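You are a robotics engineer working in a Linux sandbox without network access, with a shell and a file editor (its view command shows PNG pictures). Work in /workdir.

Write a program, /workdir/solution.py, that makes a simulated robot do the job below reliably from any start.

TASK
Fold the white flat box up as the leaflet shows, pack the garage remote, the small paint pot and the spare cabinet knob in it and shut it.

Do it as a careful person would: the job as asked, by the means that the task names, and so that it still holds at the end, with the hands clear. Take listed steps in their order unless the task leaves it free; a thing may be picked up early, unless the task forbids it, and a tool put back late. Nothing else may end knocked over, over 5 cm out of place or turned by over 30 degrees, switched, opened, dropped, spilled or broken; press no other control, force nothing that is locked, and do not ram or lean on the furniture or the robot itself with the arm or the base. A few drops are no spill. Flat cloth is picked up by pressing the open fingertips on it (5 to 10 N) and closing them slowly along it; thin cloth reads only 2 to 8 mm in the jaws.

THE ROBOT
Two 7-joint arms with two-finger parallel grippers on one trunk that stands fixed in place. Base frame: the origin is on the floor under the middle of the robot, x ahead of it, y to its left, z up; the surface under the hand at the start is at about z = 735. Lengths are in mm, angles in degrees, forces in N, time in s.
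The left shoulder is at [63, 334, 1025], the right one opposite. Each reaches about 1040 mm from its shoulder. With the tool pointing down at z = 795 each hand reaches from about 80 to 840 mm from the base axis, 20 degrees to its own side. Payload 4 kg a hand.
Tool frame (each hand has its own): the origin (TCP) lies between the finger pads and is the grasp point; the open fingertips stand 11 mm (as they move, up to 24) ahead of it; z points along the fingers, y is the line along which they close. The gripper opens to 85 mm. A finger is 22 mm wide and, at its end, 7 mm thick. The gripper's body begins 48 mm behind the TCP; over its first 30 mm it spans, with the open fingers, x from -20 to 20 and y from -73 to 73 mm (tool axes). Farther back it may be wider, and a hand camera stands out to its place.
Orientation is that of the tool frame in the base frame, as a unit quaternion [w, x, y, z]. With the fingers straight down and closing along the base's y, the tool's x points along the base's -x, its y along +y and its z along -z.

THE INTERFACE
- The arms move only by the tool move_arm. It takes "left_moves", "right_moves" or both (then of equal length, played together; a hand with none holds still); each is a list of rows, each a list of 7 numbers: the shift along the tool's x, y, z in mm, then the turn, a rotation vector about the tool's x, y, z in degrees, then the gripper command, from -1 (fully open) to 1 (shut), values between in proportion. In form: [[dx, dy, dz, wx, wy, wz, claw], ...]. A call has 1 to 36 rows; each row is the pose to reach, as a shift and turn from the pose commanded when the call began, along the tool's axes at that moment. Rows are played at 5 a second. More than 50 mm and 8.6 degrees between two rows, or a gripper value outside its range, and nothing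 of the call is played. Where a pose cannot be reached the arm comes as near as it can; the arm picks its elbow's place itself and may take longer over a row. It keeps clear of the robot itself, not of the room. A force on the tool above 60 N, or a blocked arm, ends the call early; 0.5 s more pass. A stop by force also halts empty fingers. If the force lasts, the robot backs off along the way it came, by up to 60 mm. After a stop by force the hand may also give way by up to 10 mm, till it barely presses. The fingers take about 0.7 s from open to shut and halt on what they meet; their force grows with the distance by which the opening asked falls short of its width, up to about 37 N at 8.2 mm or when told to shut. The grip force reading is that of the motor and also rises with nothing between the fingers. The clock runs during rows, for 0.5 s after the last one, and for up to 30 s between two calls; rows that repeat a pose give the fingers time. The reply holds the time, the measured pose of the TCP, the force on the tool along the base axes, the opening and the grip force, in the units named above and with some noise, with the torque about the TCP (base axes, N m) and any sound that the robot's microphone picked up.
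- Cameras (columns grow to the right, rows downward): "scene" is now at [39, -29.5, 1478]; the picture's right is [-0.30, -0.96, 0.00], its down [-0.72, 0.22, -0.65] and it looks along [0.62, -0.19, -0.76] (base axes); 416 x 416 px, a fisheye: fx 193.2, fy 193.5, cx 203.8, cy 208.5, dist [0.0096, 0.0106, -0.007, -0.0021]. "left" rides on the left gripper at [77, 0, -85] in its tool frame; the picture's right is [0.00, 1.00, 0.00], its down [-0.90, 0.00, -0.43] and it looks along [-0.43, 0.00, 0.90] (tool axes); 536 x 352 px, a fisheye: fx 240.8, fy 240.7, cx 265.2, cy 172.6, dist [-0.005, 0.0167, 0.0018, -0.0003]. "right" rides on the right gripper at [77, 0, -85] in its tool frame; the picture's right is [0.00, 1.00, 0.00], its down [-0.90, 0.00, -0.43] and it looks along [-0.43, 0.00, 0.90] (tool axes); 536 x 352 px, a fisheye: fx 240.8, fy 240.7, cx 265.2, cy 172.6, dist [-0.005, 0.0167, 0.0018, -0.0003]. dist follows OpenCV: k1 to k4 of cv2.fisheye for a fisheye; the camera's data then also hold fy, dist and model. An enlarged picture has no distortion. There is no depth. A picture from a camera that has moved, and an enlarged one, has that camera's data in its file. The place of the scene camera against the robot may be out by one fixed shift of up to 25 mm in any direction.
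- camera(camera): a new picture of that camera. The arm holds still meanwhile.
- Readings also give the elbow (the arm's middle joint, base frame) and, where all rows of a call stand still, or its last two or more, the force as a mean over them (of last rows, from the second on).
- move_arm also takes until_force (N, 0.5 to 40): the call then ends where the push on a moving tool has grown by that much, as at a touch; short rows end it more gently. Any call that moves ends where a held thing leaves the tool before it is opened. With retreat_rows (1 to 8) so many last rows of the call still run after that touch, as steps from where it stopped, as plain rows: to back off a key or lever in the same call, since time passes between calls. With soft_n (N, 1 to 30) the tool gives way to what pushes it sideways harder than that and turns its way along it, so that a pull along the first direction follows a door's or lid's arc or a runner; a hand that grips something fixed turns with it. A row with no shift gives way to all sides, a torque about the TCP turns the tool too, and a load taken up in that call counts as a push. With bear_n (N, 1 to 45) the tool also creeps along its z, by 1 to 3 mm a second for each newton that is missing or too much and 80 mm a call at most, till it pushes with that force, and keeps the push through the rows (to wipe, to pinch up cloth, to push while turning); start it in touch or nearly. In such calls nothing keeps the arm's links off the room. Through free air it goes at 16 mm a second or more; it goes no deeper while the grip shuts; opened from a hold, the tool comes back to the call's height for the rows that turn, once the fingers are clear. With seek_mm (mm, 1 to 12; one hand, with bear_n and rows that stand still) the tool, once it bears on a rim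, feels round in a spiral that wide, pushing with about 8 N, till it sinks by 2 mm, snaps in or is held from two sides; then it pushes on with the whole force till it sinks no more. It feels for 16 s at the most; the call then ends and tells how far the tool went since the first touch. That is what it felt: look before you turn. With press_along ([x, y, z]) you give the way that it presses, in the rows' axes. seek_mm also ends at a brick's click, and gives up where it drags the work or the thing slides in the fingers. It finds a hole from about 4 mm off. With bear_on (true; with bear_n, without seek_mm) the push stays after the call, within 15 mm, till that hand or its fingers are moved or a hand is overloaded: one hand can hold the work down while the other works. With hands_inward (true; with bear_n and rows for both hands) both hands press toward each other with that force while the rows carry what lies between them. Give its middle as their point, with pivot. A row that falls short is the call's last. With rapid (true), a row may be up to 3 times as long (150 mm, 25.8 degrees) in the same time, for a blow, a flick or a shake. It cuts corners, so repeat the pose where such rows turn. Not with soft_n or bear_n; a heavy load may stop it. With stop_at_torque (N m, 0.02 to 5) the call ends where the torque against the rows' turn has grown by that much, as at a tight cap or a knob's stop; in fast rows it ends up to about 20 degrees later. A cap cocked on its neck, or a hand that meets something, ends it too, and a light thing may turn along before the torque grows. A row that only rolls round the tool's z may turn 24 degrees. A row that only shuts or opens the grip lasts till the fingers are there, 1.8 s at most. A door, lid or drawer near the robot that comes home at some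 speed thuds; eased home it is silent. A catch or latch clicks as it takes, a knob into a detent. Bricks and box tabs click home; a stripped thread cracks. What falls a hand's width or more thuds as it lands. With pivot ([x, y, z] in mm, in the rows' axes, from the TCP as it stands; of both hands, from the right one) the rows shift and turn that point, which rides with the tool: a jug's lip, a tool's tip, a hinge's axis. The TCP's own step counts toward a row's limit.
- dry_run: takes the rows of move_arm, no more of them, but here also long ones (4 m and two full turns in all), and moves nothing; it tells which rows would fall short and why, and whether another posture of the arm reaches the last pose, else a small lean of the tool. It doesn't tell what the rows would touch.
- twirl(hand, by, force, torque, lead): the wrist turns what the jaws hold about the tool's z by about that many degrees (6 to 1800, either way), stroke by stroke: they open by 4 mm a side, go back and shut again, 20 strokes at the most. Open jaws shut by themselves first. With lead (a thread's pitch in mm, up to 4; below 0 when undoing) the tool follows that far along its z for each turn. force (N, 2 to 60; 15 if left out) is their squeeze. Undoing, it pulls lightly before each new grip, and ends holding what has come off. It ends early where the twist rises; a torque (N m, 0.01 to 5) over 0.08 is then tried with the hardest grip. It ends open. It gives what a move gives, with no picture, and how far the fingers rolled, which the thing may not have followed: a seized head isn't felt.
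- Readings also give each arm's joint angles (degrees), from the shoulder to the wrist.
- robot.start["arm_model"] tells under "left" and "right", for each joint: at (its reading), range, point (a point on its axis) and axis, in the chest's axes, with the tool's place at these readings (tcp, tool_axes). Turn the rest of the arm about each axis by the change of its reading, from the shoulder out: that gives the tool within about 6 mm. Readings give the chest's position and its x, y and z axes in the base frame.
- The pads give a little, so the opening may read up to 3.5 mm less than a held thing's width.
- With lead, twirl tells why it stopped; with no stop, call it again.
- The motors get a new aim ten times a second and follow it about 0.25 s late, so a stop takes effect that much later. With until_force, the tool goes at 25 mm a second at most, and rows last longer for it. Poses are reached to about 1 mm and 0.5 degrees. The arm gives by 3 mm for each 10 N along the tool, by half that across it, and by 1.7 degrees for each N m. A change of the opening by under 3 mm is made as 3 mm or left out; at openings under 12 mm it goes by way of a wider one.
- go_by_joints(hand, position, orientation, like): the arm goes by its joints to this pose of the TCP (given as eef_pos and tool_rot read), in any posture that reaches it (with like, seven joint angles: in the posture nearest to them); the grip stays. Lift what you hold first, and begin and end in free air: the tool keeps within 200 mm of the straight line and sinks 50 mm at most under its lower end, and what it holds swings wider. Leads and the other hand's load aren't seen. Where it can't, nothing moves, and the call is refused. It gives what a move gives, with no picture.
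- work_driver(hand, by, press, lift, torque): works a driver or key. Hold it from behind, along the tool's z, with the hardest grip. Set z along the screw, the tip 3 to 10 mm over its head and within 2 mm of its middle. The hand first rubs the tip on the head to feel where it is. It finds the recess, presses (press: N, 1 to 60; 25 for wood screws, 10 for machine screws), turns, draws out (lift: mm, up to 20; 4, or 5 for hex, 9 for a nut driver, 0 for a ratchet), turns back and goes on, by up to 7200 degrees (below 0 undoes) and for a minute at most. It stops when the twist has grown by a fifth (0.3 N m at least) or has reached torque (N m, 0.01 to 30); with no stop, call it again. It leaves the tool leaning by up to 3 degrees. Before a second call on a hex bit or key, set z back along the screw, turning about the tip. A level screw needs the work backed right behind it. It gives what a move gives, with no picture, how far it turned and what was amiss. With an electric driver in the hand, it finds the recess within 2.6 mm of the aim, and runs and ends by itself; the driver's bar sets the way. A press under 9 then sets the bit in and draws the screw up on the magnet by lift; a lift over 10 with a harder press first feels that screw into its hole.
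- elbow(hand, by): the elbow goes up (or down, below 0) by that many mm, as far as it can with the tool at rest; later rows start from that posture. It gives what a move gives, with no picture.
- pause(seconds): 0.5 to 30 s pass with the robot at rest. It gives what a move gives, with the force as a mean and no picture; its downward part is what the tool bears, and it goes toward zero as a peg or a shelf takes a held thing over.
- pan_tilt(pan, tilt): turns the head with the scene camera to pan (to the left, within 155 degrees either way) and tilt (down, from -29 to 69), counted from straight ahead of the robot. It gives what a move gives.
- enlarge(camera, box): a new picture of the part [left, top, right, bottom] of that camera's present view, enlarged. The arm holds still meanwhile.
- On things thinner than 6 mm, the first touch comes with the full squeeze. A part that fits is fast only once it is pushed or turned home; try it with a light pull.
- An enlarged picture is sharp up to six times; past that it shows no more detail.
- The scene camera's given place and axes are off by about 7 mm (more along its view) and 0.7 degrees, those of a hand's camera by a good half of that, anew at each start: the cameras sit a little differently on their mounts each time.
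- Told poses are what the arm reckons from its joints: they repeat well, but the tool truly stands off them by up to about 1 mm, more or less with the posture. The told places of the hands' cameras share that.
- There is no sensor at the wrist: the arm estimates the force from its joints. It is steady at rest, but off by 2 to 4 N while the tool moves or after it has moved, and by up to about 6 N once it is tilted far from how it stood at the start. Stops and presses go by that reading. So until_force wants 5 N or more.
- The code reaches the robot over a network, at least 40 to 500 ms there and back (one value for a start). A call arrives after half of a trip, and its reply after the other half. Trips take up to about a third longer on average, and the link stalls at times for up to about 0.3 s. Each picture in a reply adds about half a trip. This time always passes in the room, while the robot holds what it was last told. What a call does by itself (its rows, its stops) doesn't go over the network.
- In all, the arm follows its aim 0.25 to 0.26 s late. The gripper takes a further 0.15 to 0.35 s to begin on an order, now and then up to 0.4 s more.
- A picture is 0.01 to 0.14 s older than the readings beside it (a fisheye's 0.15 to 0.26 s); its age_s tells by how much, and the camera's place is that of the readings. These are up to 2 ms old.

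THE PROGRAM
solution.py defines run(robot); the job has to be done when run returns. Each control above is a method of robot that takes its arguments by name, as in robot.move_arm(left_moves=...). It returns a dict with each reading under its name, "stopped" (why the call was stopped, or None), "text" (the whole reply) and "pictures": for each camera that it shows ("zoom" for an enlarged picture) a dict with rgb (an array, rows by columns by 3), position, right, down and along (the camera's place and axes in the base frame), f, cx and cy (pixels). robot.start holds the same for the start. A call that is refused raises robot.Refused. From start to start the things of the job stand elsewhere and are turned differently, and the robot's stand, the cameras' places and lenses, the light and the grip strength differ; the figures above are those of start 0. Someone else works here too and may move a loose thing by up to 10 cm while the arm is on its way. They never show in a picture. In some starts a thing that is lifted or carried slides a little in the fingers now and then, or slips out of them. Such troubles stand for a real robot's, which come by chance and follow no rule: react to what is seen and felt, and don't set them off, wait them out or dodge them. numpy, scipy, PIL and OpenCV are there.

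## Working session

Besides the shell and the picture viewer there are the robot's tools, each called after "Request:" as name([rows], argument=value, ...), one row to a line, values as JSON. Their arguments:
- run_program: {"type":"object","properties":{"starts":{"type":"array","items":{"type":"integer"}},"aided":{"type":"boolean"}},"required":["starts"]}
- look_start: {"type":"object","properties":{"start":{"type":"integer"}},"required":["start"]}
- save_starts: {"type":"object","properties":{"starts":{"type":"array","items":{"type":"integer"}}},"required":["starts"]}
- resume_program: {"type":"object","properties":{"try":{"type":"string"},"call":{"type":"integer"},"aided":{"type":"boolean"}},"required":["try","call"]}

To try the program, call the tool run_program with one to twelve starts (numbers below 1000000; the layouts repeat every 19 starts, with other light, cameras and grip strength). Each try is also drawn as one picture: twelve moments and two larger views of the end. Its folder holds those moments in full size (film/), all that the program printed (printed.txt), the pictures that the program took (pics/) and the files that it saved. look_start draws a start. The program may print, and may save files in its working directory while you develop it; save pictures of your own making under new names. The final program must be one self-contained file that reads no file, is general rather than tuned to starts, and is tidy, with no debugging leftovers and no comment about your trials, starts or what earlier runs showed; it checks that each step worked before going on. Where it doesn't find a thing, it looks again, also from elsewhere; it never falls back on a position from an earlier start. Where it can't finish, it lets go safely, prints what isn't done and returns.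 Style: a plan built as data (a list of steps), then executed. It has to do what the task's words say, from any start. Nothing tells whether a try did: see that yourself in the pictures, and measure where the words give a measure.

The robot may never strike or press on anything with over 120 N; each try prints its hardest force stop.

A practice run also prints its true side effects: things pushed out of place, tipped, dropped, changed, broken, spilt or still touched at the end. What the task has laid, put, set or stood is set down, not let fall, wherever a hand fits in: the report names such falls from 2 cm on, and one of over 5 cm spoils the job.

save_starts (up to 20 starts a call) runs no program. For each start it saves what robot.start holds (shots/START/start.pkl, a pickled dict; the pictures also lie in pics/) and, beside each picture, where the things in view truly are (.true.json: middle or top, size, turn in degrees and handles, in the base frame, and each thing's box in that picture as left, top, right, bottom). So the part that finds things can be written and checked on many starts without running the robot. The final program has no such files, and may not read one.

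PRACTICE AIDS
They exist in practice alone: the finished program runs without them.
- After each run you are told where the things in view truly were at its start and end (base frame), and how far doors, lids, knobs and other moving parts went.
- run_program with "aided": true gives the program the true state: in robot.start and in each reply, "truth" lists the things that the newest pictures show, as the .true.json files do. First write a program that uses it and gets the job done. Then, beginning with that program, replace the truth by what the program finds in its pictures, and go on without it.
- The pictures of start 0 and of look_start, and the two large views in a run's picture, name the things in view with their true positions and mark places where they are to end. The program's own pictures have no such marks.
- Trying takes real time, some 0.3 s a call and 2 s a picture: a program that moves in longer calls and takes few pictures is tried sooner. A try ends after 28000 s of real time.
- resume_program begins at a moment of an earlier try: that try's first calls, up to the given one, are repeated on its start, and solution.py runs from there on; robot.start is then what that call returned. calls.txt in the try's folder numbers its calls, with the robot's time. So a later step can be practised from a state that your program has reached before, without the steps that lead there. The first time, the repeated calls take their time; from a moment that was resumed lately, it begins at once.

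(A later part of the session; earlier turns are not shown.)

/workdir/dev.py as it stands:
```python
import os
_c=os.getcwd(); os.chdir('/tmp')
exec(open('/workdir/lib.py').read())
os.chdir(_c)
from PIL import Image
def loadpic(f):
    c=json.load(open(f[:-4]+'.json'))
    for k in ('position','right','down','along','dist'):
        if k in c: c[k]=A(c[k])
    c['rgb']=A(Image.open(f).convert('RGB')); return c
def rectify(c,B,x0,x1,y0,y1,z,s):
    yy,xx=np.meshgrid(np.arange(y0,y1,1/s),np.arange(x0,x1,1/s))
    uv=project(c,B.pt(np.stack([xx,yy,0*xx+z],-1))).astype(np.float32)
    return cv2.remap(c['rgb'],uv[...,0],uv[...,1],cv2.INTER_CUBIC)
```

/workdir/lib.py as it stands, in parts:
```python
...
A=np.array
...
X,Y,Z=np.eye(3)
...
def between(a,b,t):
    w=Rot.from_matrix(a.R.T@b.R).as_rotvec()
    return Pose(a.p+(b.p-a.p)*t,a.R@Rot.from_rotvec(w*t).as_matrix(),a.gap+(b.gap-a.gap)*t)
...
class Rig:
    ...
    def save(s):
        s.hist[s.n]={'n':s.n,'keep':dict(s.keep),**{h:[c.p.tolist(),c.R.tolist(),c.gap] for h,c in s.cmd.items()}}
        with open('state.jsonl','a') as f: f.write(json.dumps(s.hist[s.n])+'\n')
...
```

Request:
run_program(starts=[8,12,13,14,16], aided=true)

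```text
start 8: the program ran to its end; ended at 384 s after 139 calls; force stops 0; side effects: none; picture: runs/032_start8/film.png
truly, at the start (base frame, mm): white flat box middle [453.0, 175.0, 736.0], turned -178.0 degrees; garage remote middle [496.0, 519.0, 743.0], turned -176.0 degrees; white flat box inside top [453.0, 173.0, 738.0], turned -178.0 degrees; small paint pot middle [572.0, -372.0, 748.0], turned 128.0 degrees; spare cabinet knob middle [592.0, 506.0, 747.0], turned -6.0 degrees; white flat box inner wall middle [447.0, 353.0, 736.0], turned to -0.0 degrees (shut 90.0, open 0.0); white flat box wall top middle [448.0, 323.0, 736.0], turned to -0.0 degrees (shut 90.0, open 0.0); white flat box right back ear middle [344.0, 54.0, 736.0], turned to 0.0 degrees (shut 90.0, open 0.0); white flat box front wall middle [449.0, 293.0, 736.0], turned to -0.0 degrees (shut 90.0, open 0.0); white flat box right lid wing middle [358.0, -63.0, 736.0], turned to 0.0 degrees (shut 90.0, open 0.0); white flat box back wall middle [457.0, 57.0, 736.0], turned to -0.0 degrees (shut 90.0, open 0.0); white flat box left front ear middle [562.0, 296.0, 736.0], turned to -0.0 degrees (shut 90.0, open 0.0); white flat box lid middle [461.0, -56.0, 736.0], turned to 0.0 degrees (shut 90.0, open 0.0); white flat box right side middle [340.0, 171.0, 736.0], turned to 0.0 degrees (shut 90.0, open 0.0); white flat box right front ear middle [336.0, 289.0, 736.0], turned to -0.0 degrees (shut 90.0, open 0.0); white flat box left back ear middle [570.0, 61.0, 736.0], turned to 0.0 degrees (shut 90.0, open 0.0)
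truly, at the end (base frame, mm): white flat box middle [443.0, 78.0, 737.0], turned -179.0 degrees; garage remote middle [496.0, 519.0, 743.0], turned -176.0 degrees; white flat box inside top [443.0, 76.0, 738.0], turned -179.0 degrees; small paint pot middle [572.0, -372.0, 748.0], turned 128.0 degrees; spare cabinet knob middle [592.0, 506.0, 747.0], turned -6.0 degrees; white flat box lid flap middle [450.0, -262.0, 737.0], turned to 0.0 degrees (shut 90.0, open 0.0); white flat box wall top middle [441.0, 166.0, 790.0], turned to 89.6 degrees (shut 90.0, open 0.0); white flat box front wall middle [441.0, 169.0, 763.0], turned to 89.5 degrees (shut 90.0, open 0.0); white flat box right front ear middle [383.0, 165.0, 763.0], turned to 89.6 degrees (shut 90.0, open 0.0); white flat box inner wall middle [441.0, 162.0, 763.0], turned to 89.7 degrees (shut 90.0, open 0.0); white flat box left front ear middle [498.0, 167.0, 763.0], turned to 89.6 degrees (shut 90.0, open 0.0); white flat box right lid wing middle [345.0, -159.0, 737.0], turned to 0.0 degrees (shut 90.0, open 0.0); white flat box lid middle [447.0, -154.0, 736.0], turned to -0.0 degrees (shut 90.0, open 0.0); white flat box left lid wing middle [550.0, -155.0, 737.0], turned to 0.0 degrees (shut 90.0, open 0.0); white flat box right side middle [356.0, 76.0, 763.0], turned to 89.2 degrees (shut 90.0, open 0.0); white flat box left side middle [529.0, 79.0, 763.0], turned to 89.2 degrees (shut 90.0, open 0.0)
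truly, parts that move: white flat box inner wall turns from 90 (shut) to 0 (open) degrees: -0 at the start, -0 to 109 on the way, 89.7 at the end; white flat box wall top turns from 90 (shut) to 0 (open) degrees: -0 at the start, -0.2 to 98.3 on the way, 89.6 at the end; white flat box right back ear turns from 90 (shut) to 0 (open) degrees: 0 at the start, -27.9 to 156.3 on the way, 93.1 at the end; white flat box front wall turns from 90 (shut) to 0 (open) degrees: -0 at the start, -0.8 to 90.6 on the way, 89.5 at the end; white flat box right lid wing turns from 90 (shut) to 0 (open) degrees: 0 at the start, 0 to 0 on the way, 0 at the end; white flat box back wall turns from 90 (shut) to 0 (open) degrees: -0 at the start, -0.8 to 0.2 on the way, -0 at the end; white flat box left front ear turns from 90 (shut) to 0 (open) degrees: -0 at the start, -26.3 to 157 on the way, 89.6 at the end; white flat box lid turns from 90 (shut) to 0 (open) degrees: 0 at the start, -0.1 to 0.6 on the way, -0 at the end

start 12: the program ran to its end; ended at 386 s after 131 calls; force stops 0; side effects: none; picture: runs/032_start12/film.png
truly, at the start (base frame, mm): white flat box middle [433.0, 183.0, 736.0], turned 171.0 degrees; garage remote middle [495.0, 456.0, 743.0], turned 0.0 degrees; white flat box inside top [433.0, 182.0, 738.0], turned 171.0 degrees; small paint pot middle [520.0, -408.0, 748.0], turned 108.0 degrees; spare cabinet knob middle [584.0, 455.0, 747.0], turned -11.0 degrees; white flat box left lid wing middle [498.0, -65.0, 736.0], turned to 0.0 degrees (shut 90.0, open 0.0); white flat box lid middle [397.0, -45.0, 736.0], turned to 0.0 degrees (shut 90.0, open 0.0); white flat box inner wall middle [461.0, 359.0, 736.0], turned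 to -0.0 degrees (shut 90.0, open 0.0); white flat box wall top middle [457.0, 330.0, 736.0], turned to -0.0 degrees (shut 90.0, open 0.0); white flat box lid flap middle [380.0, -152.0, 736.0], turned to 0.0 degrees (shut 90.0, open 0.0); white flat box left back ear middle [526.0, 50.0, 736.0], turned to 0.0 degrees (shut 90.0, open 0.0); white flat box back wall middle [415.0, 67.0, 736.0], turned to -0.0 degrees (shut 90.0, open 0.0); white flat box front wall middle [452.0, 300.0, 736.0], turned to -0.0 degrees (shut 90.0, open 0.0); white flat box right lid wing middle [295.0, -32.0, 736.0], turned to 0.0 degrees (shut 90.0, open 0.0); white flat box left front ear middle [563.0, 282.0, 736.0], turned to -0.0 degrees (shut 90.0, open 0.0); white flat box right front ear middle [340.0, 317.0, 736.0], turned to -0.0 degrees (shut 90.0, open 0.0)
truly, at the end (base frame, mm): white flat box middle [444.0, 77.0, 737.0], turned 177.0 degrees; garage remote middle [495.0, 456.0, 743.0], turned 0.0 degrees; white flat box inside top [444.0, 75.0, 738.0], turned 177.0 degrees; small paint pot middle [520.0, -408.0, 748.0], turned 108.0 degrees; spare cabinet knob middle [584.0, 455.0, 747.0], turned -11.0 degrees; white flat box lid flap middle [428.0, -263.0, 737.0], turned to 0.0 degrees (shut 90.0, open 0.0); white flat box wall top middle [448.0, 165.0, 790.0], turned to 89.5 degrees (shut 90.0, open 0.0); white flat box right front ear middle [390.0, 168.0, 763.0], turned to 89.6 degrees (shut 90.0, open 0.0); white flat box front wall middle [448.0, 168.0, 763.0], turned to 89.5 degrees (shut 90.0, open 0.0); white flat box inner wall middle [447.0, 161.0, 763.0], turned to 89.7 degrees (shut 90.0, open 0.0); white flat box left front ear middle [505.0, 162.0,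 763.0], turned to 89.6 degrees (shut 90.0, open 0.0); white flat box lid middle [433.0, -154.0, 736.0], turned to 0.0 degrees (shut 90.0, open 0.0); white flat box right lid wing middle [330.0, -153.0, 737.0], turned to 0.1 degrees (shut 90.0, open 0.0); white flat box left lid wing middle [536.0, -162.0, 737.0], turned to 0.0 degrees (shut 90.0, open 0.0); white flat box right side middle [357.0, 81.0, 763.0], turned to 89.2 degrees (shut 90.0, open 0.0); white flat box left side middle [530.0, 73.0, 763.0], turned to 89.2 degrees (shut 90.0, open 0.0)
truly, parts that move: white flat box left lid wing turns from 90 (shut) to 0 (open) degrees: 0 at the start, 0 to 0 on the way, 0 at the end; white flat box lid turns from 90 (shut) to 0 (open) degrees: 0 at the start, -0.1 to 0.1 on the way, 0 at the end; white flat box inner wall turns from 90 (shut) to 0 (open) degrees: -0 at the start, -0 to 107.7 on the way, 89.7 at the end; white flat box wall top turns from 90 (shut) to 0 (open) degrees: -0 at the start, -0.2 to 98.3 on the way, 89.5 at the end; white flat box lid flap turns from 90 (shut) to 0 (open) degrees: 0 at the start, 0 to 0 on the way, 0 at the end; white flat box left back ear turns from 90 (shut) to 0 (open) degrees: 0 at the start, -20.5 to 156.7 on the way, 93.5 at the end; white flat box back wall turns from 90 (shut) to 0 (open) degrees: -0 at the start, -0.3 to 0.2 on the way, -0 at the end; white flat box front wall turns from 90 (shut) to 0 (open) degrees: -0 at the start, -0.8 to 90.6 on the way, 89.5 at the end

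start 13: the program ran to its end; ended at 399 s after 135 calls; force stops 0; side effects: none; picture: runs/032_start13/film.png
truly, at the start (base frame, mm): white flat box middle [458.0, 96.0, 736.0], turned -160.0 degrees; garage remote middle [659.0, 288.0, 743.0], turned -144.0 degrees; white flat box inside top [458.0, 94.0, 738.0], turned -160.0 degrees; small paint pot middle [560.0, -407.0, 748.0], turned 110.0 degrees; spare cabinet knob middle [543.0, 373.0, 747.0], turned 60.0 degrees; white flat box left front ear middle [524.0, 245.0, 736.0], turned to -0.0 degrees (shut 90.0, open 0.0); white flat box inner wall middle [397.0, 263.0, 736.0], turned to -0.0 degrees (shut 90.0, open 0.0); white flat box wall top middle [407.0, 235.0, 736.0], turned to -0.0 degrees (shut 90.0, open 0.0); white flat box front wall middle [418.0, 207.0, 736.0], turned to -0.0 degrees (shut 90.0, open 0.0); white flat box left side middle [564.0, 134.0, 736.0], turned to 0.0 degrees (shut 90.0, open 0.0); white flat box right back ear middle [392.0, -53.0, 736.0], turned to 0.0 degrees (shut 90.0, open 0.0); white flat box right lid wing middle [441.0, -160.0, 736.0], turned to 0.0 degrees (shut 90.0, open 0.0); white flat box back wall middle [498.0, -15.0, 736.0], turned to -0.0 degrees (shut 90.0, open 0.0); white flat box lid middle [536.0, -122.0, 736.0], turned to 0.0 degrees (shut 90.0, open 0.0); white flat box right front ear middle [312.0, 168.0, 736.0], turned to -0.0 degrees (shut 90.0, open 0.0); white flat box right side middle [351.0, 57.0, 736.0], turned to 0.0 degrees (shut 90.0, open 0.0)
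truly, at the end (base frame, mm): white flat box middle [445.0, 77.0, 737.0], turned -172.0 degrees; garage remote middle [659.0, 288.0, 743.0], turned -144.0 degrees; white flat box inside top [445.0, 75.0, 738.0], turned -172.0 degrees; small paint pot middle [560.0, -407.0, 748.0], turned 110.0 degrees; spare cabinet knob middle [543.0, 373.0, 747.0], turned 60.0 degrees; white flat box wall top middle [433.0, 164.0, 790.0], turned to 88.7 degrees (shut 90.0, open 0.0); white flat box lid flap middle [492.0, -260.0, 737.0], turned to 0.0 degrees (shut 90.0, open 0.0); white flat box front wall middle [432.0, 168.0, 763.0], turned to 89.5 degrees (shut 90.0, open 0.0); white flat box inner wall middle [433.0, 161.0, 764.0], turned to 90.6 degrees (shut 90.0, open 0.0); white flat box right front ear middle [376.0, 156.0, 763.0], turned to 89.6 degrees (shut 90.0, open 0.0); white flat box left front ear middle [490.0, 172.0, 763.0], turned to 89.6 degrees (shut 90.0, open 0.0); white flat box right lid wing middle [376.0, -170.0, 737.0], turned to 0.0 degrees (shut 90.0, open 0.0); white flat box lid middle [477.0, -152.0, 736.0], turned to 0.0 degrees (shut 90.0, open 0.0); white flat box right side middle [359.0, 65.0, 763.0], turned to 89.2 degrees (shut 90.0, open 0.0); white flat box left side middle [531.0, 89.0, 763.0], turned to 89.2 degrees (shut 90.0, open 0.0); white flat box left lid wing middle [579.0, -142.0, 737.0], turned to 0.0 degrees (shut 90.0, open 0.0)
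truly, parts that move: white flat box left front ear turns from 90 (shut) to 0 (open) degrees: -0 at the start, -24.1 to 156.6 on the way, 89.6 at the end; white flat box inner wall turns from 90 (shut) to 0 (open) degrees: -0 at the start, -0 to 110.8 on the way, 90.6 at the end; white flat box wall top turns from 90 (shut) to 0 (open) degrees: -0 at the start, -0.2 to 98.3 on the way, 88.7 at the end; white flat box front wall turns from 90 (shut) to 0 (open) degrees: -0 at the start, -0.7 to 90.6 on the way, 89.5 at the end; white flat box left side turns from 90 (shut) to 0 (open) degrees: 0 at the start, 0 to 144.8 on the way, 89.2 at the end; white flat box right back ear turns from 90 (shut) to 0 (open) degrees: 0 at the start, -25.9 to 156.7 on the way, 93.4 at the end; white flat box right lid wing turns from 90 (shut) to 0 (open) degrees: 0 at the start, 0 to 0 on the way, 0 at the end; white flat box back wall turns from 90 (shut) to 0 (open) degrees: -0 at the start, -0.9 to 0.2 on the way, -0 at the end

start 14: the program ran to its end; ended at 387 s after 136 calls; force stops 0; side effects: none; picture: runs/032_start14/film.png
truly, at the start (base frame, mm): white flat box middle [481.0, 73.0, 736.0], turned 159.0 degrees; garage remote middle [438.0, 339.0, 743.0], turned 28.0 degrees; white flat box inside top [481.0, 71.0, 738.0], turned 159.0 degrees; small paint pot middle [449.0, -503.0, 748.0], turned -78.0 degrees; spare cabinet knob middle [602.0, 314.0, 747.0], turned 7.0 degrees; white flat box inner wall middle [544.0, 239.0, 736.0], turned to -0.0 degrees (shut 90.0, open 0.0); white flat box wall top middle [534.0, 211.0, 736.0], turned to -0.0 degrees (shut 90.0, open 0.0); white flat box left lid wing middle [494.0, -183.0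, 736.0], turned to 0.0 degrees (shut 90.0, open 0.0); white flat box right front ear middle [417.0, 223.0, 736.0], turned to -0.0 degrees (shut 90.0, open 0.0); white flat box front wall middle [523.0, 183.0, 736.0], turned to -0.0 degrees (shut 90.0, open 0.0); white flat box left back ear middle [545.0, -77.0, 736.0], turned to 0.0 degrees (shut 90.0, open 0.0); white flat box lid middle [399.0, -144.0, 736.0], turned to 0.0 degrees (shut 90.0, open 0.0); white flat box back wall middle [439.0, -38.0, 736.0], turned to -0.0 degrees (shut 90.0, open 0.0); white flat box lid flap middle [361.0, -245.0, 736.0], turned to 0.0 degrees (shut 90.0, open 0.0); white flat box left front ear middle [628.0, 143.0, 736.0], turned to -0.0 degrees (shut 90.0, open 0.0); white flat box left side middle [587.0, 33.0, 736.0], turned to 0.0 degrees (shut 90.0, open 0.0)
truly, at the end (base frame, mm): white flat box middle [465.0, 67.0, 737.0], turned 172.0 degrees; garage remote middle [438.0, 339.0, 743.0], turned 28.0 degrees; white flat box inside top [465.0, 65.0, 738.0], turned 172.0 degrees; small paint pot middle [449.0, -503.0, 748.0], turned -78.0 degrees; spare cabinet knob middle [602.0, 314.0, 747.0], turned 7.0 degrees; white flat box lid flap middle [418.0, -270.0, 737.0], turned to 0.3 degrees (shut 90.0, open 0.0); white flat box wall top middle [478.0, 154.0, 790.0], turned to 89.6 degrees (shut 90.0, open 0.0); white flat box right front ear middle [421.0, 162.0, 763.0], turned to 89.6 degrees (shut 90.0, open 0.0); white flat box front wall middle [478.0, 158.0, 763.0], turned to 89.5 degrees (shut 90.0, open 0.0); white flat box inner wall middle [477.0, 151.0, 763.0], turned to 89.6 degrees (shut 90.0, open 0.0); white flat box lid middle [433.0, -162.0, 736.0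], turned to 0.0 degrees (shut 90.0, open 0.0); white flat box right lid wing middle [331.0, -151.0, 737.0], turned to 0.1 degrees (shut 90.0, open 0.0); white flat box left lid wing middle [535.0, -180.0, 737.0], turned to 0.1 degrees (shut 90.0, open 0.0); white flat box left front ear middle [535.0, 146.0, 763.0], turned to 89.6 degrees (shut 90.0, open 0.0); white flat box right side middle [379.0, 79.0, 763.0], turned to 89.2 degrees (shut 90.0, open 0.0); white flat box back wall middle [449.0, -50.0, 737.0], turned to -0.0 degrees (shut 90.0, open 0.0)
truly, parts that move: white flat box inner wall turns from 90 (shut) to 0 (open) degrees: -0 at the start, -0 to 108.6 on the way, 89.6 at the end; white flat box wall top turns from 90 (shut) to 0 (open) degrees: -0 at the start, -0.2 to 98.3 on the way, 89.6 at the end; white flat box left lid wing turns from 90 (shut) to 0 (open) degrees: 0 at the start, 0 to 0.1 on the way, 0.1 at the end; white flat box right front ear turns from 90 (shut) to 0 (open) degrees: -0 at the start, -27.4 to 156.5 on the way, 89.6 at the end; white flat box front wall turns from 90 (shut) to 0 (open) degrees: -0 at the start, -0.9 to 90.6 on the way, 89.5 at the end; white flat box left back ear turns from 90 (shut) to 0 (open) degrees: 0 at the start, -20.1 to 156.9 on the way, 93.1 at the end; white flat box lid turns from 90 (shut) to 0 (open) degrees: 0 at the start, -0.1 to 0.4 on the way, 0 at the end; white flat box back wall turns from 90 (shut) to 0 (open) degrees: -0 at the start, -0.6 to 0.5 on the way, -0 at the end

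start 16: the program ran to its end; ended at 372 s after 135 calls; force stops 0; side effects: none; picture: runs/032_start16/film.png
truly, at the start (base frame, mm): white flat box middle [500.0, 71.0, 736.0], turned -157.0 degrees; garage remote middle [417.0, 379.0, 743.0], turned -51.0 degrees; white flat box inside top [500.0, 70.0, 738.0], turned -157.0 degrees; small paint pot middle [539.0, -398.0, 748.0], turned -84.0 degrees; spare cabinet knob middle [551.0, 333.0, 747.0], turned 60.0 degrees; white flat box back wall middle [546.0, -38.0, 736.0], turned to -0.0 degrees (shut 90.0, open 0.0); white flat box lid middle [590.0, -142.0, 736.0], turned to 0.0 degrees (shut 90.0, open 0.0); white flat box right back ear middle [441.0, -81.0, 736.0], turned to 0.0 degrees (shut 90.0, open 0.0); white flat box right lid wing middle [496.0, -185.0, 736.0], turned to 0.0 degrees (shut 90.0, open 0.0); white flat box left back ear middle [649.0, 7.0, 736.0], turned to 0.0 degrees (shut 90.0, open 0.0); white flat box left lid wing middle [686.0, -105.0, 736.0], turned to 0.0 degrees (shut 90.0, open 0.0); white flat box right side middle [395.0, 27.0, 736.0], turned to 0.0 degrees (shut 90.0, open 0.0); white flat box left front ear middle [558.0, 224.0, 736.0], turned to -0.0 degrees (shut 90.0, open 0.0); white flat box lid flap middle [632.0, -242.0, 736.0], turned to 0.0 degrees (shut 90.0, open 0.0); white flat box inner wall middle [430.0, 235.0, 736.0], turned to -0.0 degrees (shut 90.0, open 0.0); white flat box left side middle [604.0, 115.0, 736.0], turned to 0.0 degrees (shut 90.0, open 0.0)
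truly, at the end (base frame, mm): white flat box middle [452.0, 73.0, 737.0], turned -174.0 degrees; garage remote middle [417.0, 379.0, 743.0], turned -51.0 degrees; white flat box inside top [452.0, 71.0, 738.0], turned -174.0 degrees; small paint pot middle [539.0, -398.0, 748.0], turned -84.0 degrees; spare cabinet knob middle [551.0, 333.0, 747.0], turned 60.0 degrees; white flat box wall top middle [442.0, 161.0, 790.0], turned to 90.0 degrees (shut 90.0, open 0.0); white flat box lid flap middle [490.0, -265.0, 737.0], turned to 0.0 degrees (shut 90.0, open 0.0); white flat box front wall middle [442.0, 164.0, 763.0], turned to 89.5 degrees (shut 90.0, open 0.0); white flat box right front ear middle [385.0, 154.0, 763.0], turned to 89.6 degrees (shut 90.0, open 0.0); white flat box inner wall middle [443.0, 157.0, 763.0], turned to 89.2 degrees (shut 90.0, open 0.0); white flat box left front ear middle [499.0, 167.0, 763.0], turned to 89.6 degrees (shut 90.0, open 0.0); white flat box right lid wing middle [376.0, -172.0, 737.0], turned to 0.0 degrees (shut 90.0, open 0.0); white flat box lid middle [478.0, -157.0, 736.0], turned to 0.0 degrees (shut 90.0, open 0.0); white flat box right side middle [366.0, 63.0, 763.0], turned to 89.8 degrees (shut 90.0, open 0.0); white flat box left lid wing middle [581.0, -149.0, 737.0], turned to 0.0 degrees (shut 90.0, open 0.0); white flat box left side middle [539.0, 82.0, 763.0], turned to 89.2 degrees (shut 90.0, open 0.0)
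truly, parts that move: white flat box back wall turns from 90 (shut) to 0 (open) degrees: -0 at the start, -0.9 to 0.2 on the way, -0 at the end; white flat box lid turns from 90 (shut) to 0 (open) degrees: 0 at the start, -0.1 to 0.7 on the way, 0 at the end; white flat box right back ear turns from 90 (shut) to 0 (open) degrees: 0 at the start, -29.8 to 155.9 on the way, 92.9 at the end; white flat box right lid wing turns from 90 (shut) to 0 (open) degrees: 0 at the start, 0 to 0 on the way, 0 at the end; white flat box left back ear turns from 90 (shut) to 0 (open) degrees: 0 at the start, -21.1 to 157 on the way, 93.6 at the end; white flat box left lid wing turns from 90 (shut) to 0 (open) degrees: 0 at the start, 0 to 0.1 on the way, 0 at the end; white flat box right side turns from 90 (shut) to 0 (open) degrees: 0 at the start, 0 to 147.2 on the way, 89.8 at the end; white flat box left front ear turns from 90 (shut) to 0 (open) degrees: -0 at the start, -21.2 to 157.7 on the way, 89.6 at the end
```

```bash
cd /workdir; for D in $(ls -d runs/* | sort -V | tail -5); do echo "== $D"; grep -E "over|\] up|top|rel|#|pinch gap|done|seated|\] caught" $D/log.txt | sed -E 's/ [LR]:e\([^)]*\)//g; s/box\(.*//' | cut -c1-110 | tr '\n' ';' ; echo; done
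```

```text
== runs/032_start8
[26] caught Rs=9 ;[29] over F(-10.7,0.1,15.4) F(-0.8,1.8,27.9) Rs=143 Rf=-16 Rb=-16 ;[31] released F(-0.5,2.0,27.9) Rs=123 Rf=-13 Rb=-13;[33] up Rs=88;[40] caught Ls=12 Rs=87 ;[43] over F(6.9,-1.6,10.0) F(-3.1,1.6,29.5) Ls=141 Lf=-12 Lb=-12;[45] released F(-3.3,1.3,29.6) Ls=87 Lf=-12 Lb=-12;[47] up;   # 48 stopped in row 4 (right hand): the held thing left the tool; the commanded pose is now the measured on;sides done 50;[61]    top F(3.6,2.4,0.6) Rs=89 Rf=156 ;[63]    rel Rs=88 Rf=93 ;[68]    top F(-7.7,0.9,6.2) Ls=89 Lf=157 ;[70]    rel Ls=87 Lf=93 BW=-1 Lid=1 ;[82]    top F(8.0,1.5,0.2) Rs=88 Rb=156 FW=-1 BW=0;[84]    rel Rb=93;[89]    top F(-9.6,-4.6,6.0) Ls=88 Lb=156 FW=0 ;[91]    rel Lb=93 ;[94] ears done;[106] caught FW=3 WT=2 IW=2 ;[120] pinch gap 20.0 18.0 F(0.7,-5.8,-0.8) Ls=90 Lf=90 Rf=90 FW=89 WT=85 IW=80 ;[121] pinch gap 16.0 18.6 F(0.4,-3.9,1.4) WT=75 IW=95 ;[122] pinch gap 14.8 16.3 F(0.4,-3.3,1.5) WT=73 IW=99;[123] pinch gap 14.0 14.2 F(1.2,-2.3,1.0) WT=72 IW=101;[124] pinch gap 9.2 16.8 F(-0.7,1.5,1.4) Ls=89 Rs=89 FW=90 WT=71 IW=109 ;[128] front done WT=79 IW=100 ;   # 132 heard: click, click;[139] seated WT=90 IW=90;
== runs/032_start12
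[25] caught Rs=8 ;[28] over F(-7.3,-0.4,13.3) F(1.0,-2.3,29.6) Rs=143 Rf=-16 Rb=-16 ;[30] released F(1.7,-2.2,29.7) Rs=135 Rf=-13 Rb=-13;[32] up;[39] caught Ls=12 Rs=88 ;[42] over F(5.9,-2.2,8.9) F(-2.0,-2.5,32.1) Ls=140 Lf=-9 Lb=-9;[44] released F(-2.3,-3.0,32.4) Ls=86 Lf=-9 Lb=-9;[46] up;   # 47 stopped in row 4 (right hand): the held thing left the tool; the commanded pose is now the measured on;sides done 49;[59]    top F(6.2,8.3,1.0) Rs=89 Rf=155 ;[61]    rel Rs=88 Rf=92;[66]    top F(-5.0,5.9,4.1) Ls=88 Lf=156 ;[68]    rel Ls=86 Lf=93 ;[79]    top F(9.9,-3.4,0.7) Rs=88 Rb=156;[81]    rel Rb=93 FW=-1 ;[86]    top F(-5.7,-4.7,2.8) Ls=88 Lb=157 ;[88]    rel Ls=86 Lb=94 ;[91] ears done ;[102] caught FW=3 WT=2 IW=2 ;[116] pinch gap 18.8 24.1 F(1.8,-4.2,0.5) Ls=90 Lf=90 Rf=90 FW=89 WT=82 IW=84;[117] pinch gap 9.2 26.1 F(2.3,2.7,4.1) Ls=88 Rs=89 FW=90 WT=72 IW=108;[121] front done Ls=89 WT=78 IW=102 ;   # 125 heard: click, click;[131] seated WT=90 IW=90;
== runs/032_start13
[26] caught Rs=9 ;[29] over F(-9.6,-0.7,10.4) F(-0.1,0.8,30.5) Rs=142 Rf=-14 Rb=-14;[31] released F(-0.0,0.7,30.7) Rs=135 Rf=-12 Rb=-12;[33] up;[40] caught Ls=9 Rs=134 ;[43] over F(6.9,-4.2,9.8) F(-3.2,0.1,32.2) Ls=141 Lf=-11 Lb=-11;[45] released F(-3.5,-0.4,33.0) Ls=86 Lf=-11 Lb=-11;[47] up;   # 48 stopped in row 4 (right hand): the held thing left the tool; the commanded pose is now the measured on;sides done 50;[60]    top F(6.2,-0.7,0.4) Rs=89 Rf=157;[62]    rel Rs=87 Rf=93 ;[67]    top F(-6.6,5.6,5.9) Ls=88 Lf=157 ;[69]    rel Ls=87 Lf=93 BW=-1 Lid=1 ;[81]    top F(8.4,-0.6,0.1) Rs=88 Rb=157 ;[83]    rel Rs=87 Rb=94 FW=-1 ;[88]    top F(-7.8,-2.2,6.5) Ls=88 Lb=157 FW=0 ;[90]    rel Ls=87 Lb=94 Rb=93 ;[93] ears done;[104] caught FW=2 WT=2 IW=2 ;   # 116 stopped in row 6 (left hand): the held thing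 left the tool; the commanded pose is now the measured on;[119] pinch gap 16.1 33.7 F(0.0,-0.5,-0.1) Ls=88 Rs=89 Lf=90 Rf=90 FW=89 WT=76 IW=94;[120] pinch gap 14.5 27.2 F(-0.1,0.3,1.5) FW=90 WT=72 IW=101;[121] pinch gap 9.2 40.7 F(1.8,4.6,2.4) WT=69 IW=111;[125] front done Rs=88 WT=75 IW=104 ;   # 129 heard: click, click;[135] seated Ls=89 Rs=89 WT=89 IW=91;
== runs/032_start14
[25] caught Rs=10 ;[28] over F(-10.0,-1.1,11.0) F(1.0,0.4,30.6) Rs=143 Rf=-15 Rb=-15 ;[30] released F(1.5,0.3,31.2) Rs=135 Rf=-13 Rb=-13;[32] up;[40] caught Ls=11 Rs=133 ;[43] over F(3.7,1.4,9.6) F(-1.8,-0.2,31.6) Ls=140 Rs=87 Lf=-9 Lb=-9;[45] released F(-2.2,-0.3,32.1) Ls=86 Lf=-9 Lb=-8;[47] up;   # 48 stopped in row 4 (right hand): the held thing left the tool; the commanded pose is now the measured on;sides done 50;[62]    top F(5.9,5.8,0.3) Rs=89 Rf=156 ;[64]    rel Rs=87 Rf=93 ;[69]    top F(-6.4,9.1,5.2) Ls=89 Lf=156 ;[71]    rel Ls=86 Lf=93 BW=-1 ;[83]    top F(8.2,0.3,1.4) Rs=88 Rb=157 ;[85]    rel Rb=94 FW=-1 ;[90]    top F(-9.5,-4.4,5.5) Ls=88 Lb=157 FW=0 ;[92]    rel Ls=86 Lb=93 FW=-1 ;[95] ears done ;[107] caught FW=3 WT=2 IW=2 ;   # 119 stopped in row 6 (left hand): the held thing left the tool; the commanded pose is now the measured on;[122] pinch gap 9.1 26.2 F(-1.7,4.0,1.0) Ls=88 Rs=89 WT=72 IW=109 ;[126] front done Ls=89 WT=79 IW=100 ;   # 130 heard: click, click;[136] seated WT=90 IW=90;
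== runs/032_start16
[26] caught Rs=8 ;[29] over F(-11.0,-0.5,13.9) F(0.5,-0.2,30.4) Rs=144 Rf=-18 Rb=-18;[31] released F(0.6,-0.2,30.5) Rs=135 Rf=-15 Rb=-14;[33] up;[41] caught Ls=10 Rs=133 Rf=-14 ;[44] over F(5.3,0.8,10.6) F(-3.6,-1.9,33.4) Ls=140 Lf=-10 Lb=-10;[46] released F(-3.6,-2.0,33.2) Ls=86 Lf=-9 Lb=-9;[48] up;   # 49 stopped in row 4 (right hand): the held thing left the tool; the commanded pose is now the measured on;sides done 51;[61]    top F(5.9,3.1,0.3) Rs=89 Rf=156 ;[63]    rel Rs=88 Rf=93;[68]    top F(-5.2,-1.0,2.0) Ls=88 Lf=158 ;[70]    rel Ls=86 Lf=94 BW=-1 Lid=1;[82]    top F(6.9,-2.2,-0.6) Rs=88 Rb=156;[84]    rel Rb=93;[89]    top F(-9.2,-3.4,5.4) Ls=88 Lb=157 ;[91]    rel Ls=86 Lb=94 ;[94] ears done ;[105] caught FW=3 WT=2 IW=1 ;[119] pinch gap 19.1 25.4 F(-0.1,-5.1,1.2) Lf=90 Rf=90 FW=89 WT=83 IW=83 ;[120] pinch gap 9.2 29.2 F(-1.8,1.6,3.1) Ls=89 FW=90 WT=72 IW=108;[124] front done WT=77 IW=102 ;   # 128 heard: click, click;[135] seated WT=90 IW=89;
```

```bash
cd /workdir
for D in runs/032*; do grep -h "pinched gap" $D/log.txt | head -1 | cut -c1-40; grep -h -E "dragged|after drag" $D/log.txt | sed -E 's/ (Ls|Rs|FW).*box/ box/'| cut -c1-170; done
cat > items.py <<'E'
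from dev import *
import glob
rows={'garage remote':[],'small paint pot':[],'spare cabinet knob':[]}
for s in range(19):
  for cam in ('left','right'):
    t=json.load(open(f'shots/{s}/pics/000_{cam}.true.json')); c=loadpic(f'shots/{s}/pics/000_{cam}.png')
    for x in (t if isinstance(t,list) else t['things']):
        if x['name'] in rows:
            l,tp,r,b=x['box']; u,v=(l+r)//2,(tp+b)//2
            if 30<u<506 and 30<v<322: rows[x['name']].append((r-l,cv2.resize(c['rgb'][v-30:v+30,u-30:u+30],(120,120),interpolation=cv2.INTER_CUBIC)))
out=[]
for n,r in rows.items():
    r=[i for _,i in sorted(r,key=lambda a:-a[0])][:8]; r+=[0*r[0]]*(8-len(r)); out.append(np.hstack(r))
z=[A(Image.open(f).convert('RGB').resize((320,320))) for f in sorted(glob.glob('runs/028_start0/pics/*zoom.png'))[-4:-1]]
Image.fromarray(np.vstack(out+[np.hstack(z)])).save('v/a.png')
E
python3 items.py
```

```text
[57] pinched gap 3.2 28.6 L:e(-0.5,-0.4,
[10] dragged L:e(0.6,-0.2,2.7) F(0.7,1.7,2.9) R:e(0.7,1.4,2.4) F(-0.6,0.1,6.3) box(443,80,736) y177 t0
[13] after drag box(443,79,737) y177 t0
[58] pinched gap 2.8 36.0 L:e(-0.5,0.2,1
[10] dragged L:e(0.2,1.7,2.8) F(-1.5,0.9,6.1) R:e(2.8,-1.0,2.7) F(2.8,-0.3,6.5) box(445,75,736) y-173 t0
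[13] after drag box(445,75,737) y-173 t0
[60] pinched gap 2.7 38.4 L:e(0.3,-0.9,0
[10] dragged L:e(2.5,1.1,2.8) F(1.3,1.7,2.9) R:e(-1.6,-0.2,2.7) F(-5.6,-1.3,8.6) box(461,68,736) y172 t0
[13] after drag box(461,68,737) y172 t0
[59] pinched gap 2.7 29.4 L:e(-0.3,0.3,-
[10] dragged L:e(2.0,-0.8,2.5) F(1.6,-0.5,5.7) R:e(1.9,-1.5,2.6) F(3.2,-1.2,5.1) box(449,72,737) y-173 t0
[13] after drag box(449,72,737) y-174 t0
[59] pinched gap 3.2 19.0 L:e(-0.2,0.0,1
[10] dragged L:e(-0.6,0.3,3.4) F(-2.2,3.9,6.6) R:e(1.9,1.0,2.6) F(-0.1,2.8,4.4) box(443,79,737) y-180 t0
[13] after drag box(442,78,737) y-180 t0Traceback (most recent call last):
  File "/workdir/items.py", line 9, in <module>
    l,tp,r,b=x['box']; u,v=(l+r)//2,(tp+b)//2
             ~^^^^^^^
KeyError: 'box'
```

View /workdir/v/a.png

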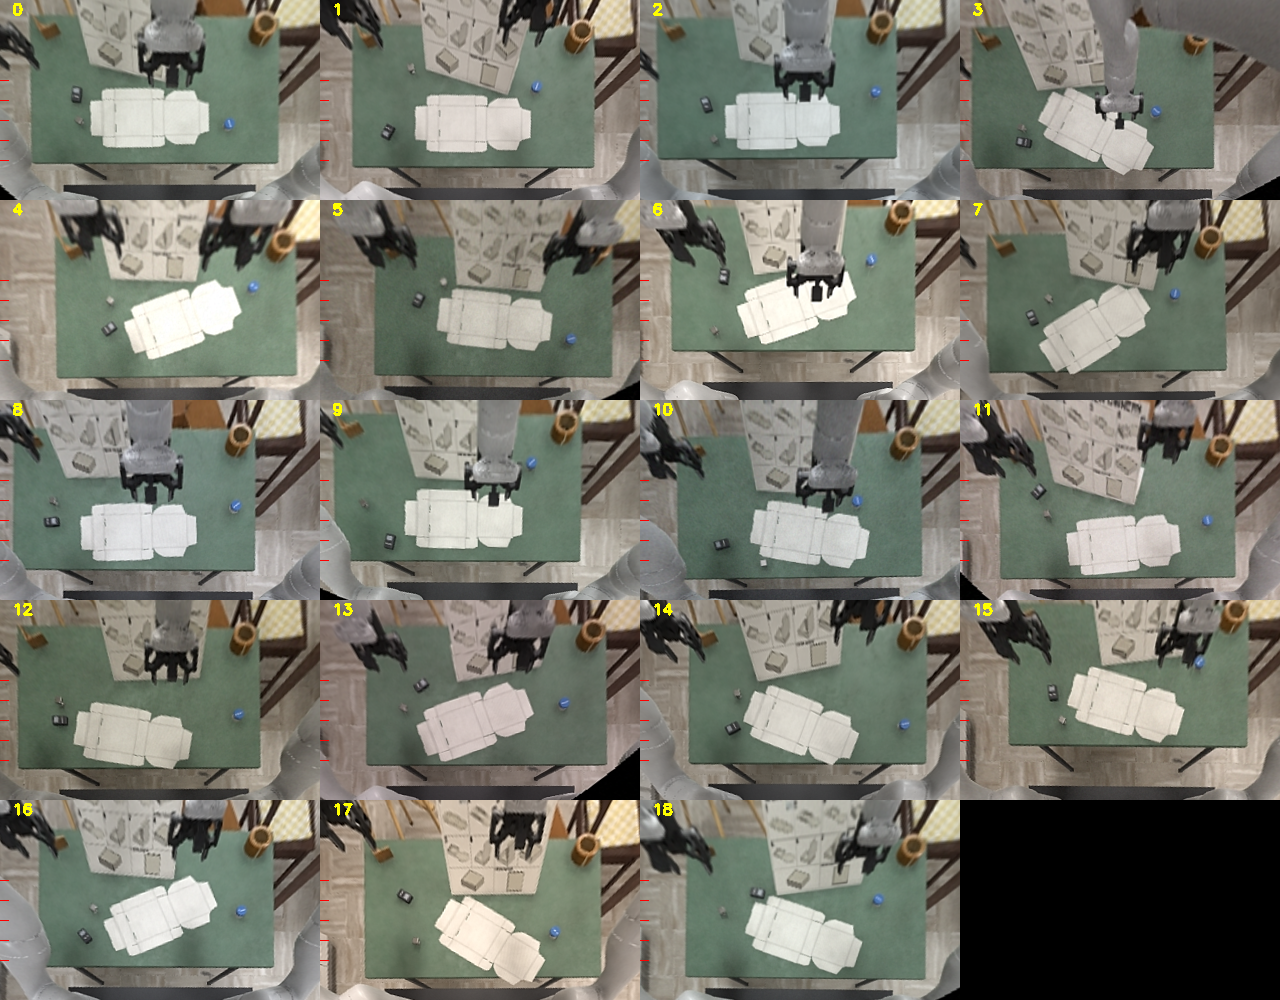

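```bash
cd /workdir && sed -i "s/if x\['name'\] in rows:/if x['name'] in rows and 'box' in x:/" items.py && python3 items.py && echo ok
```

```text
ok
```

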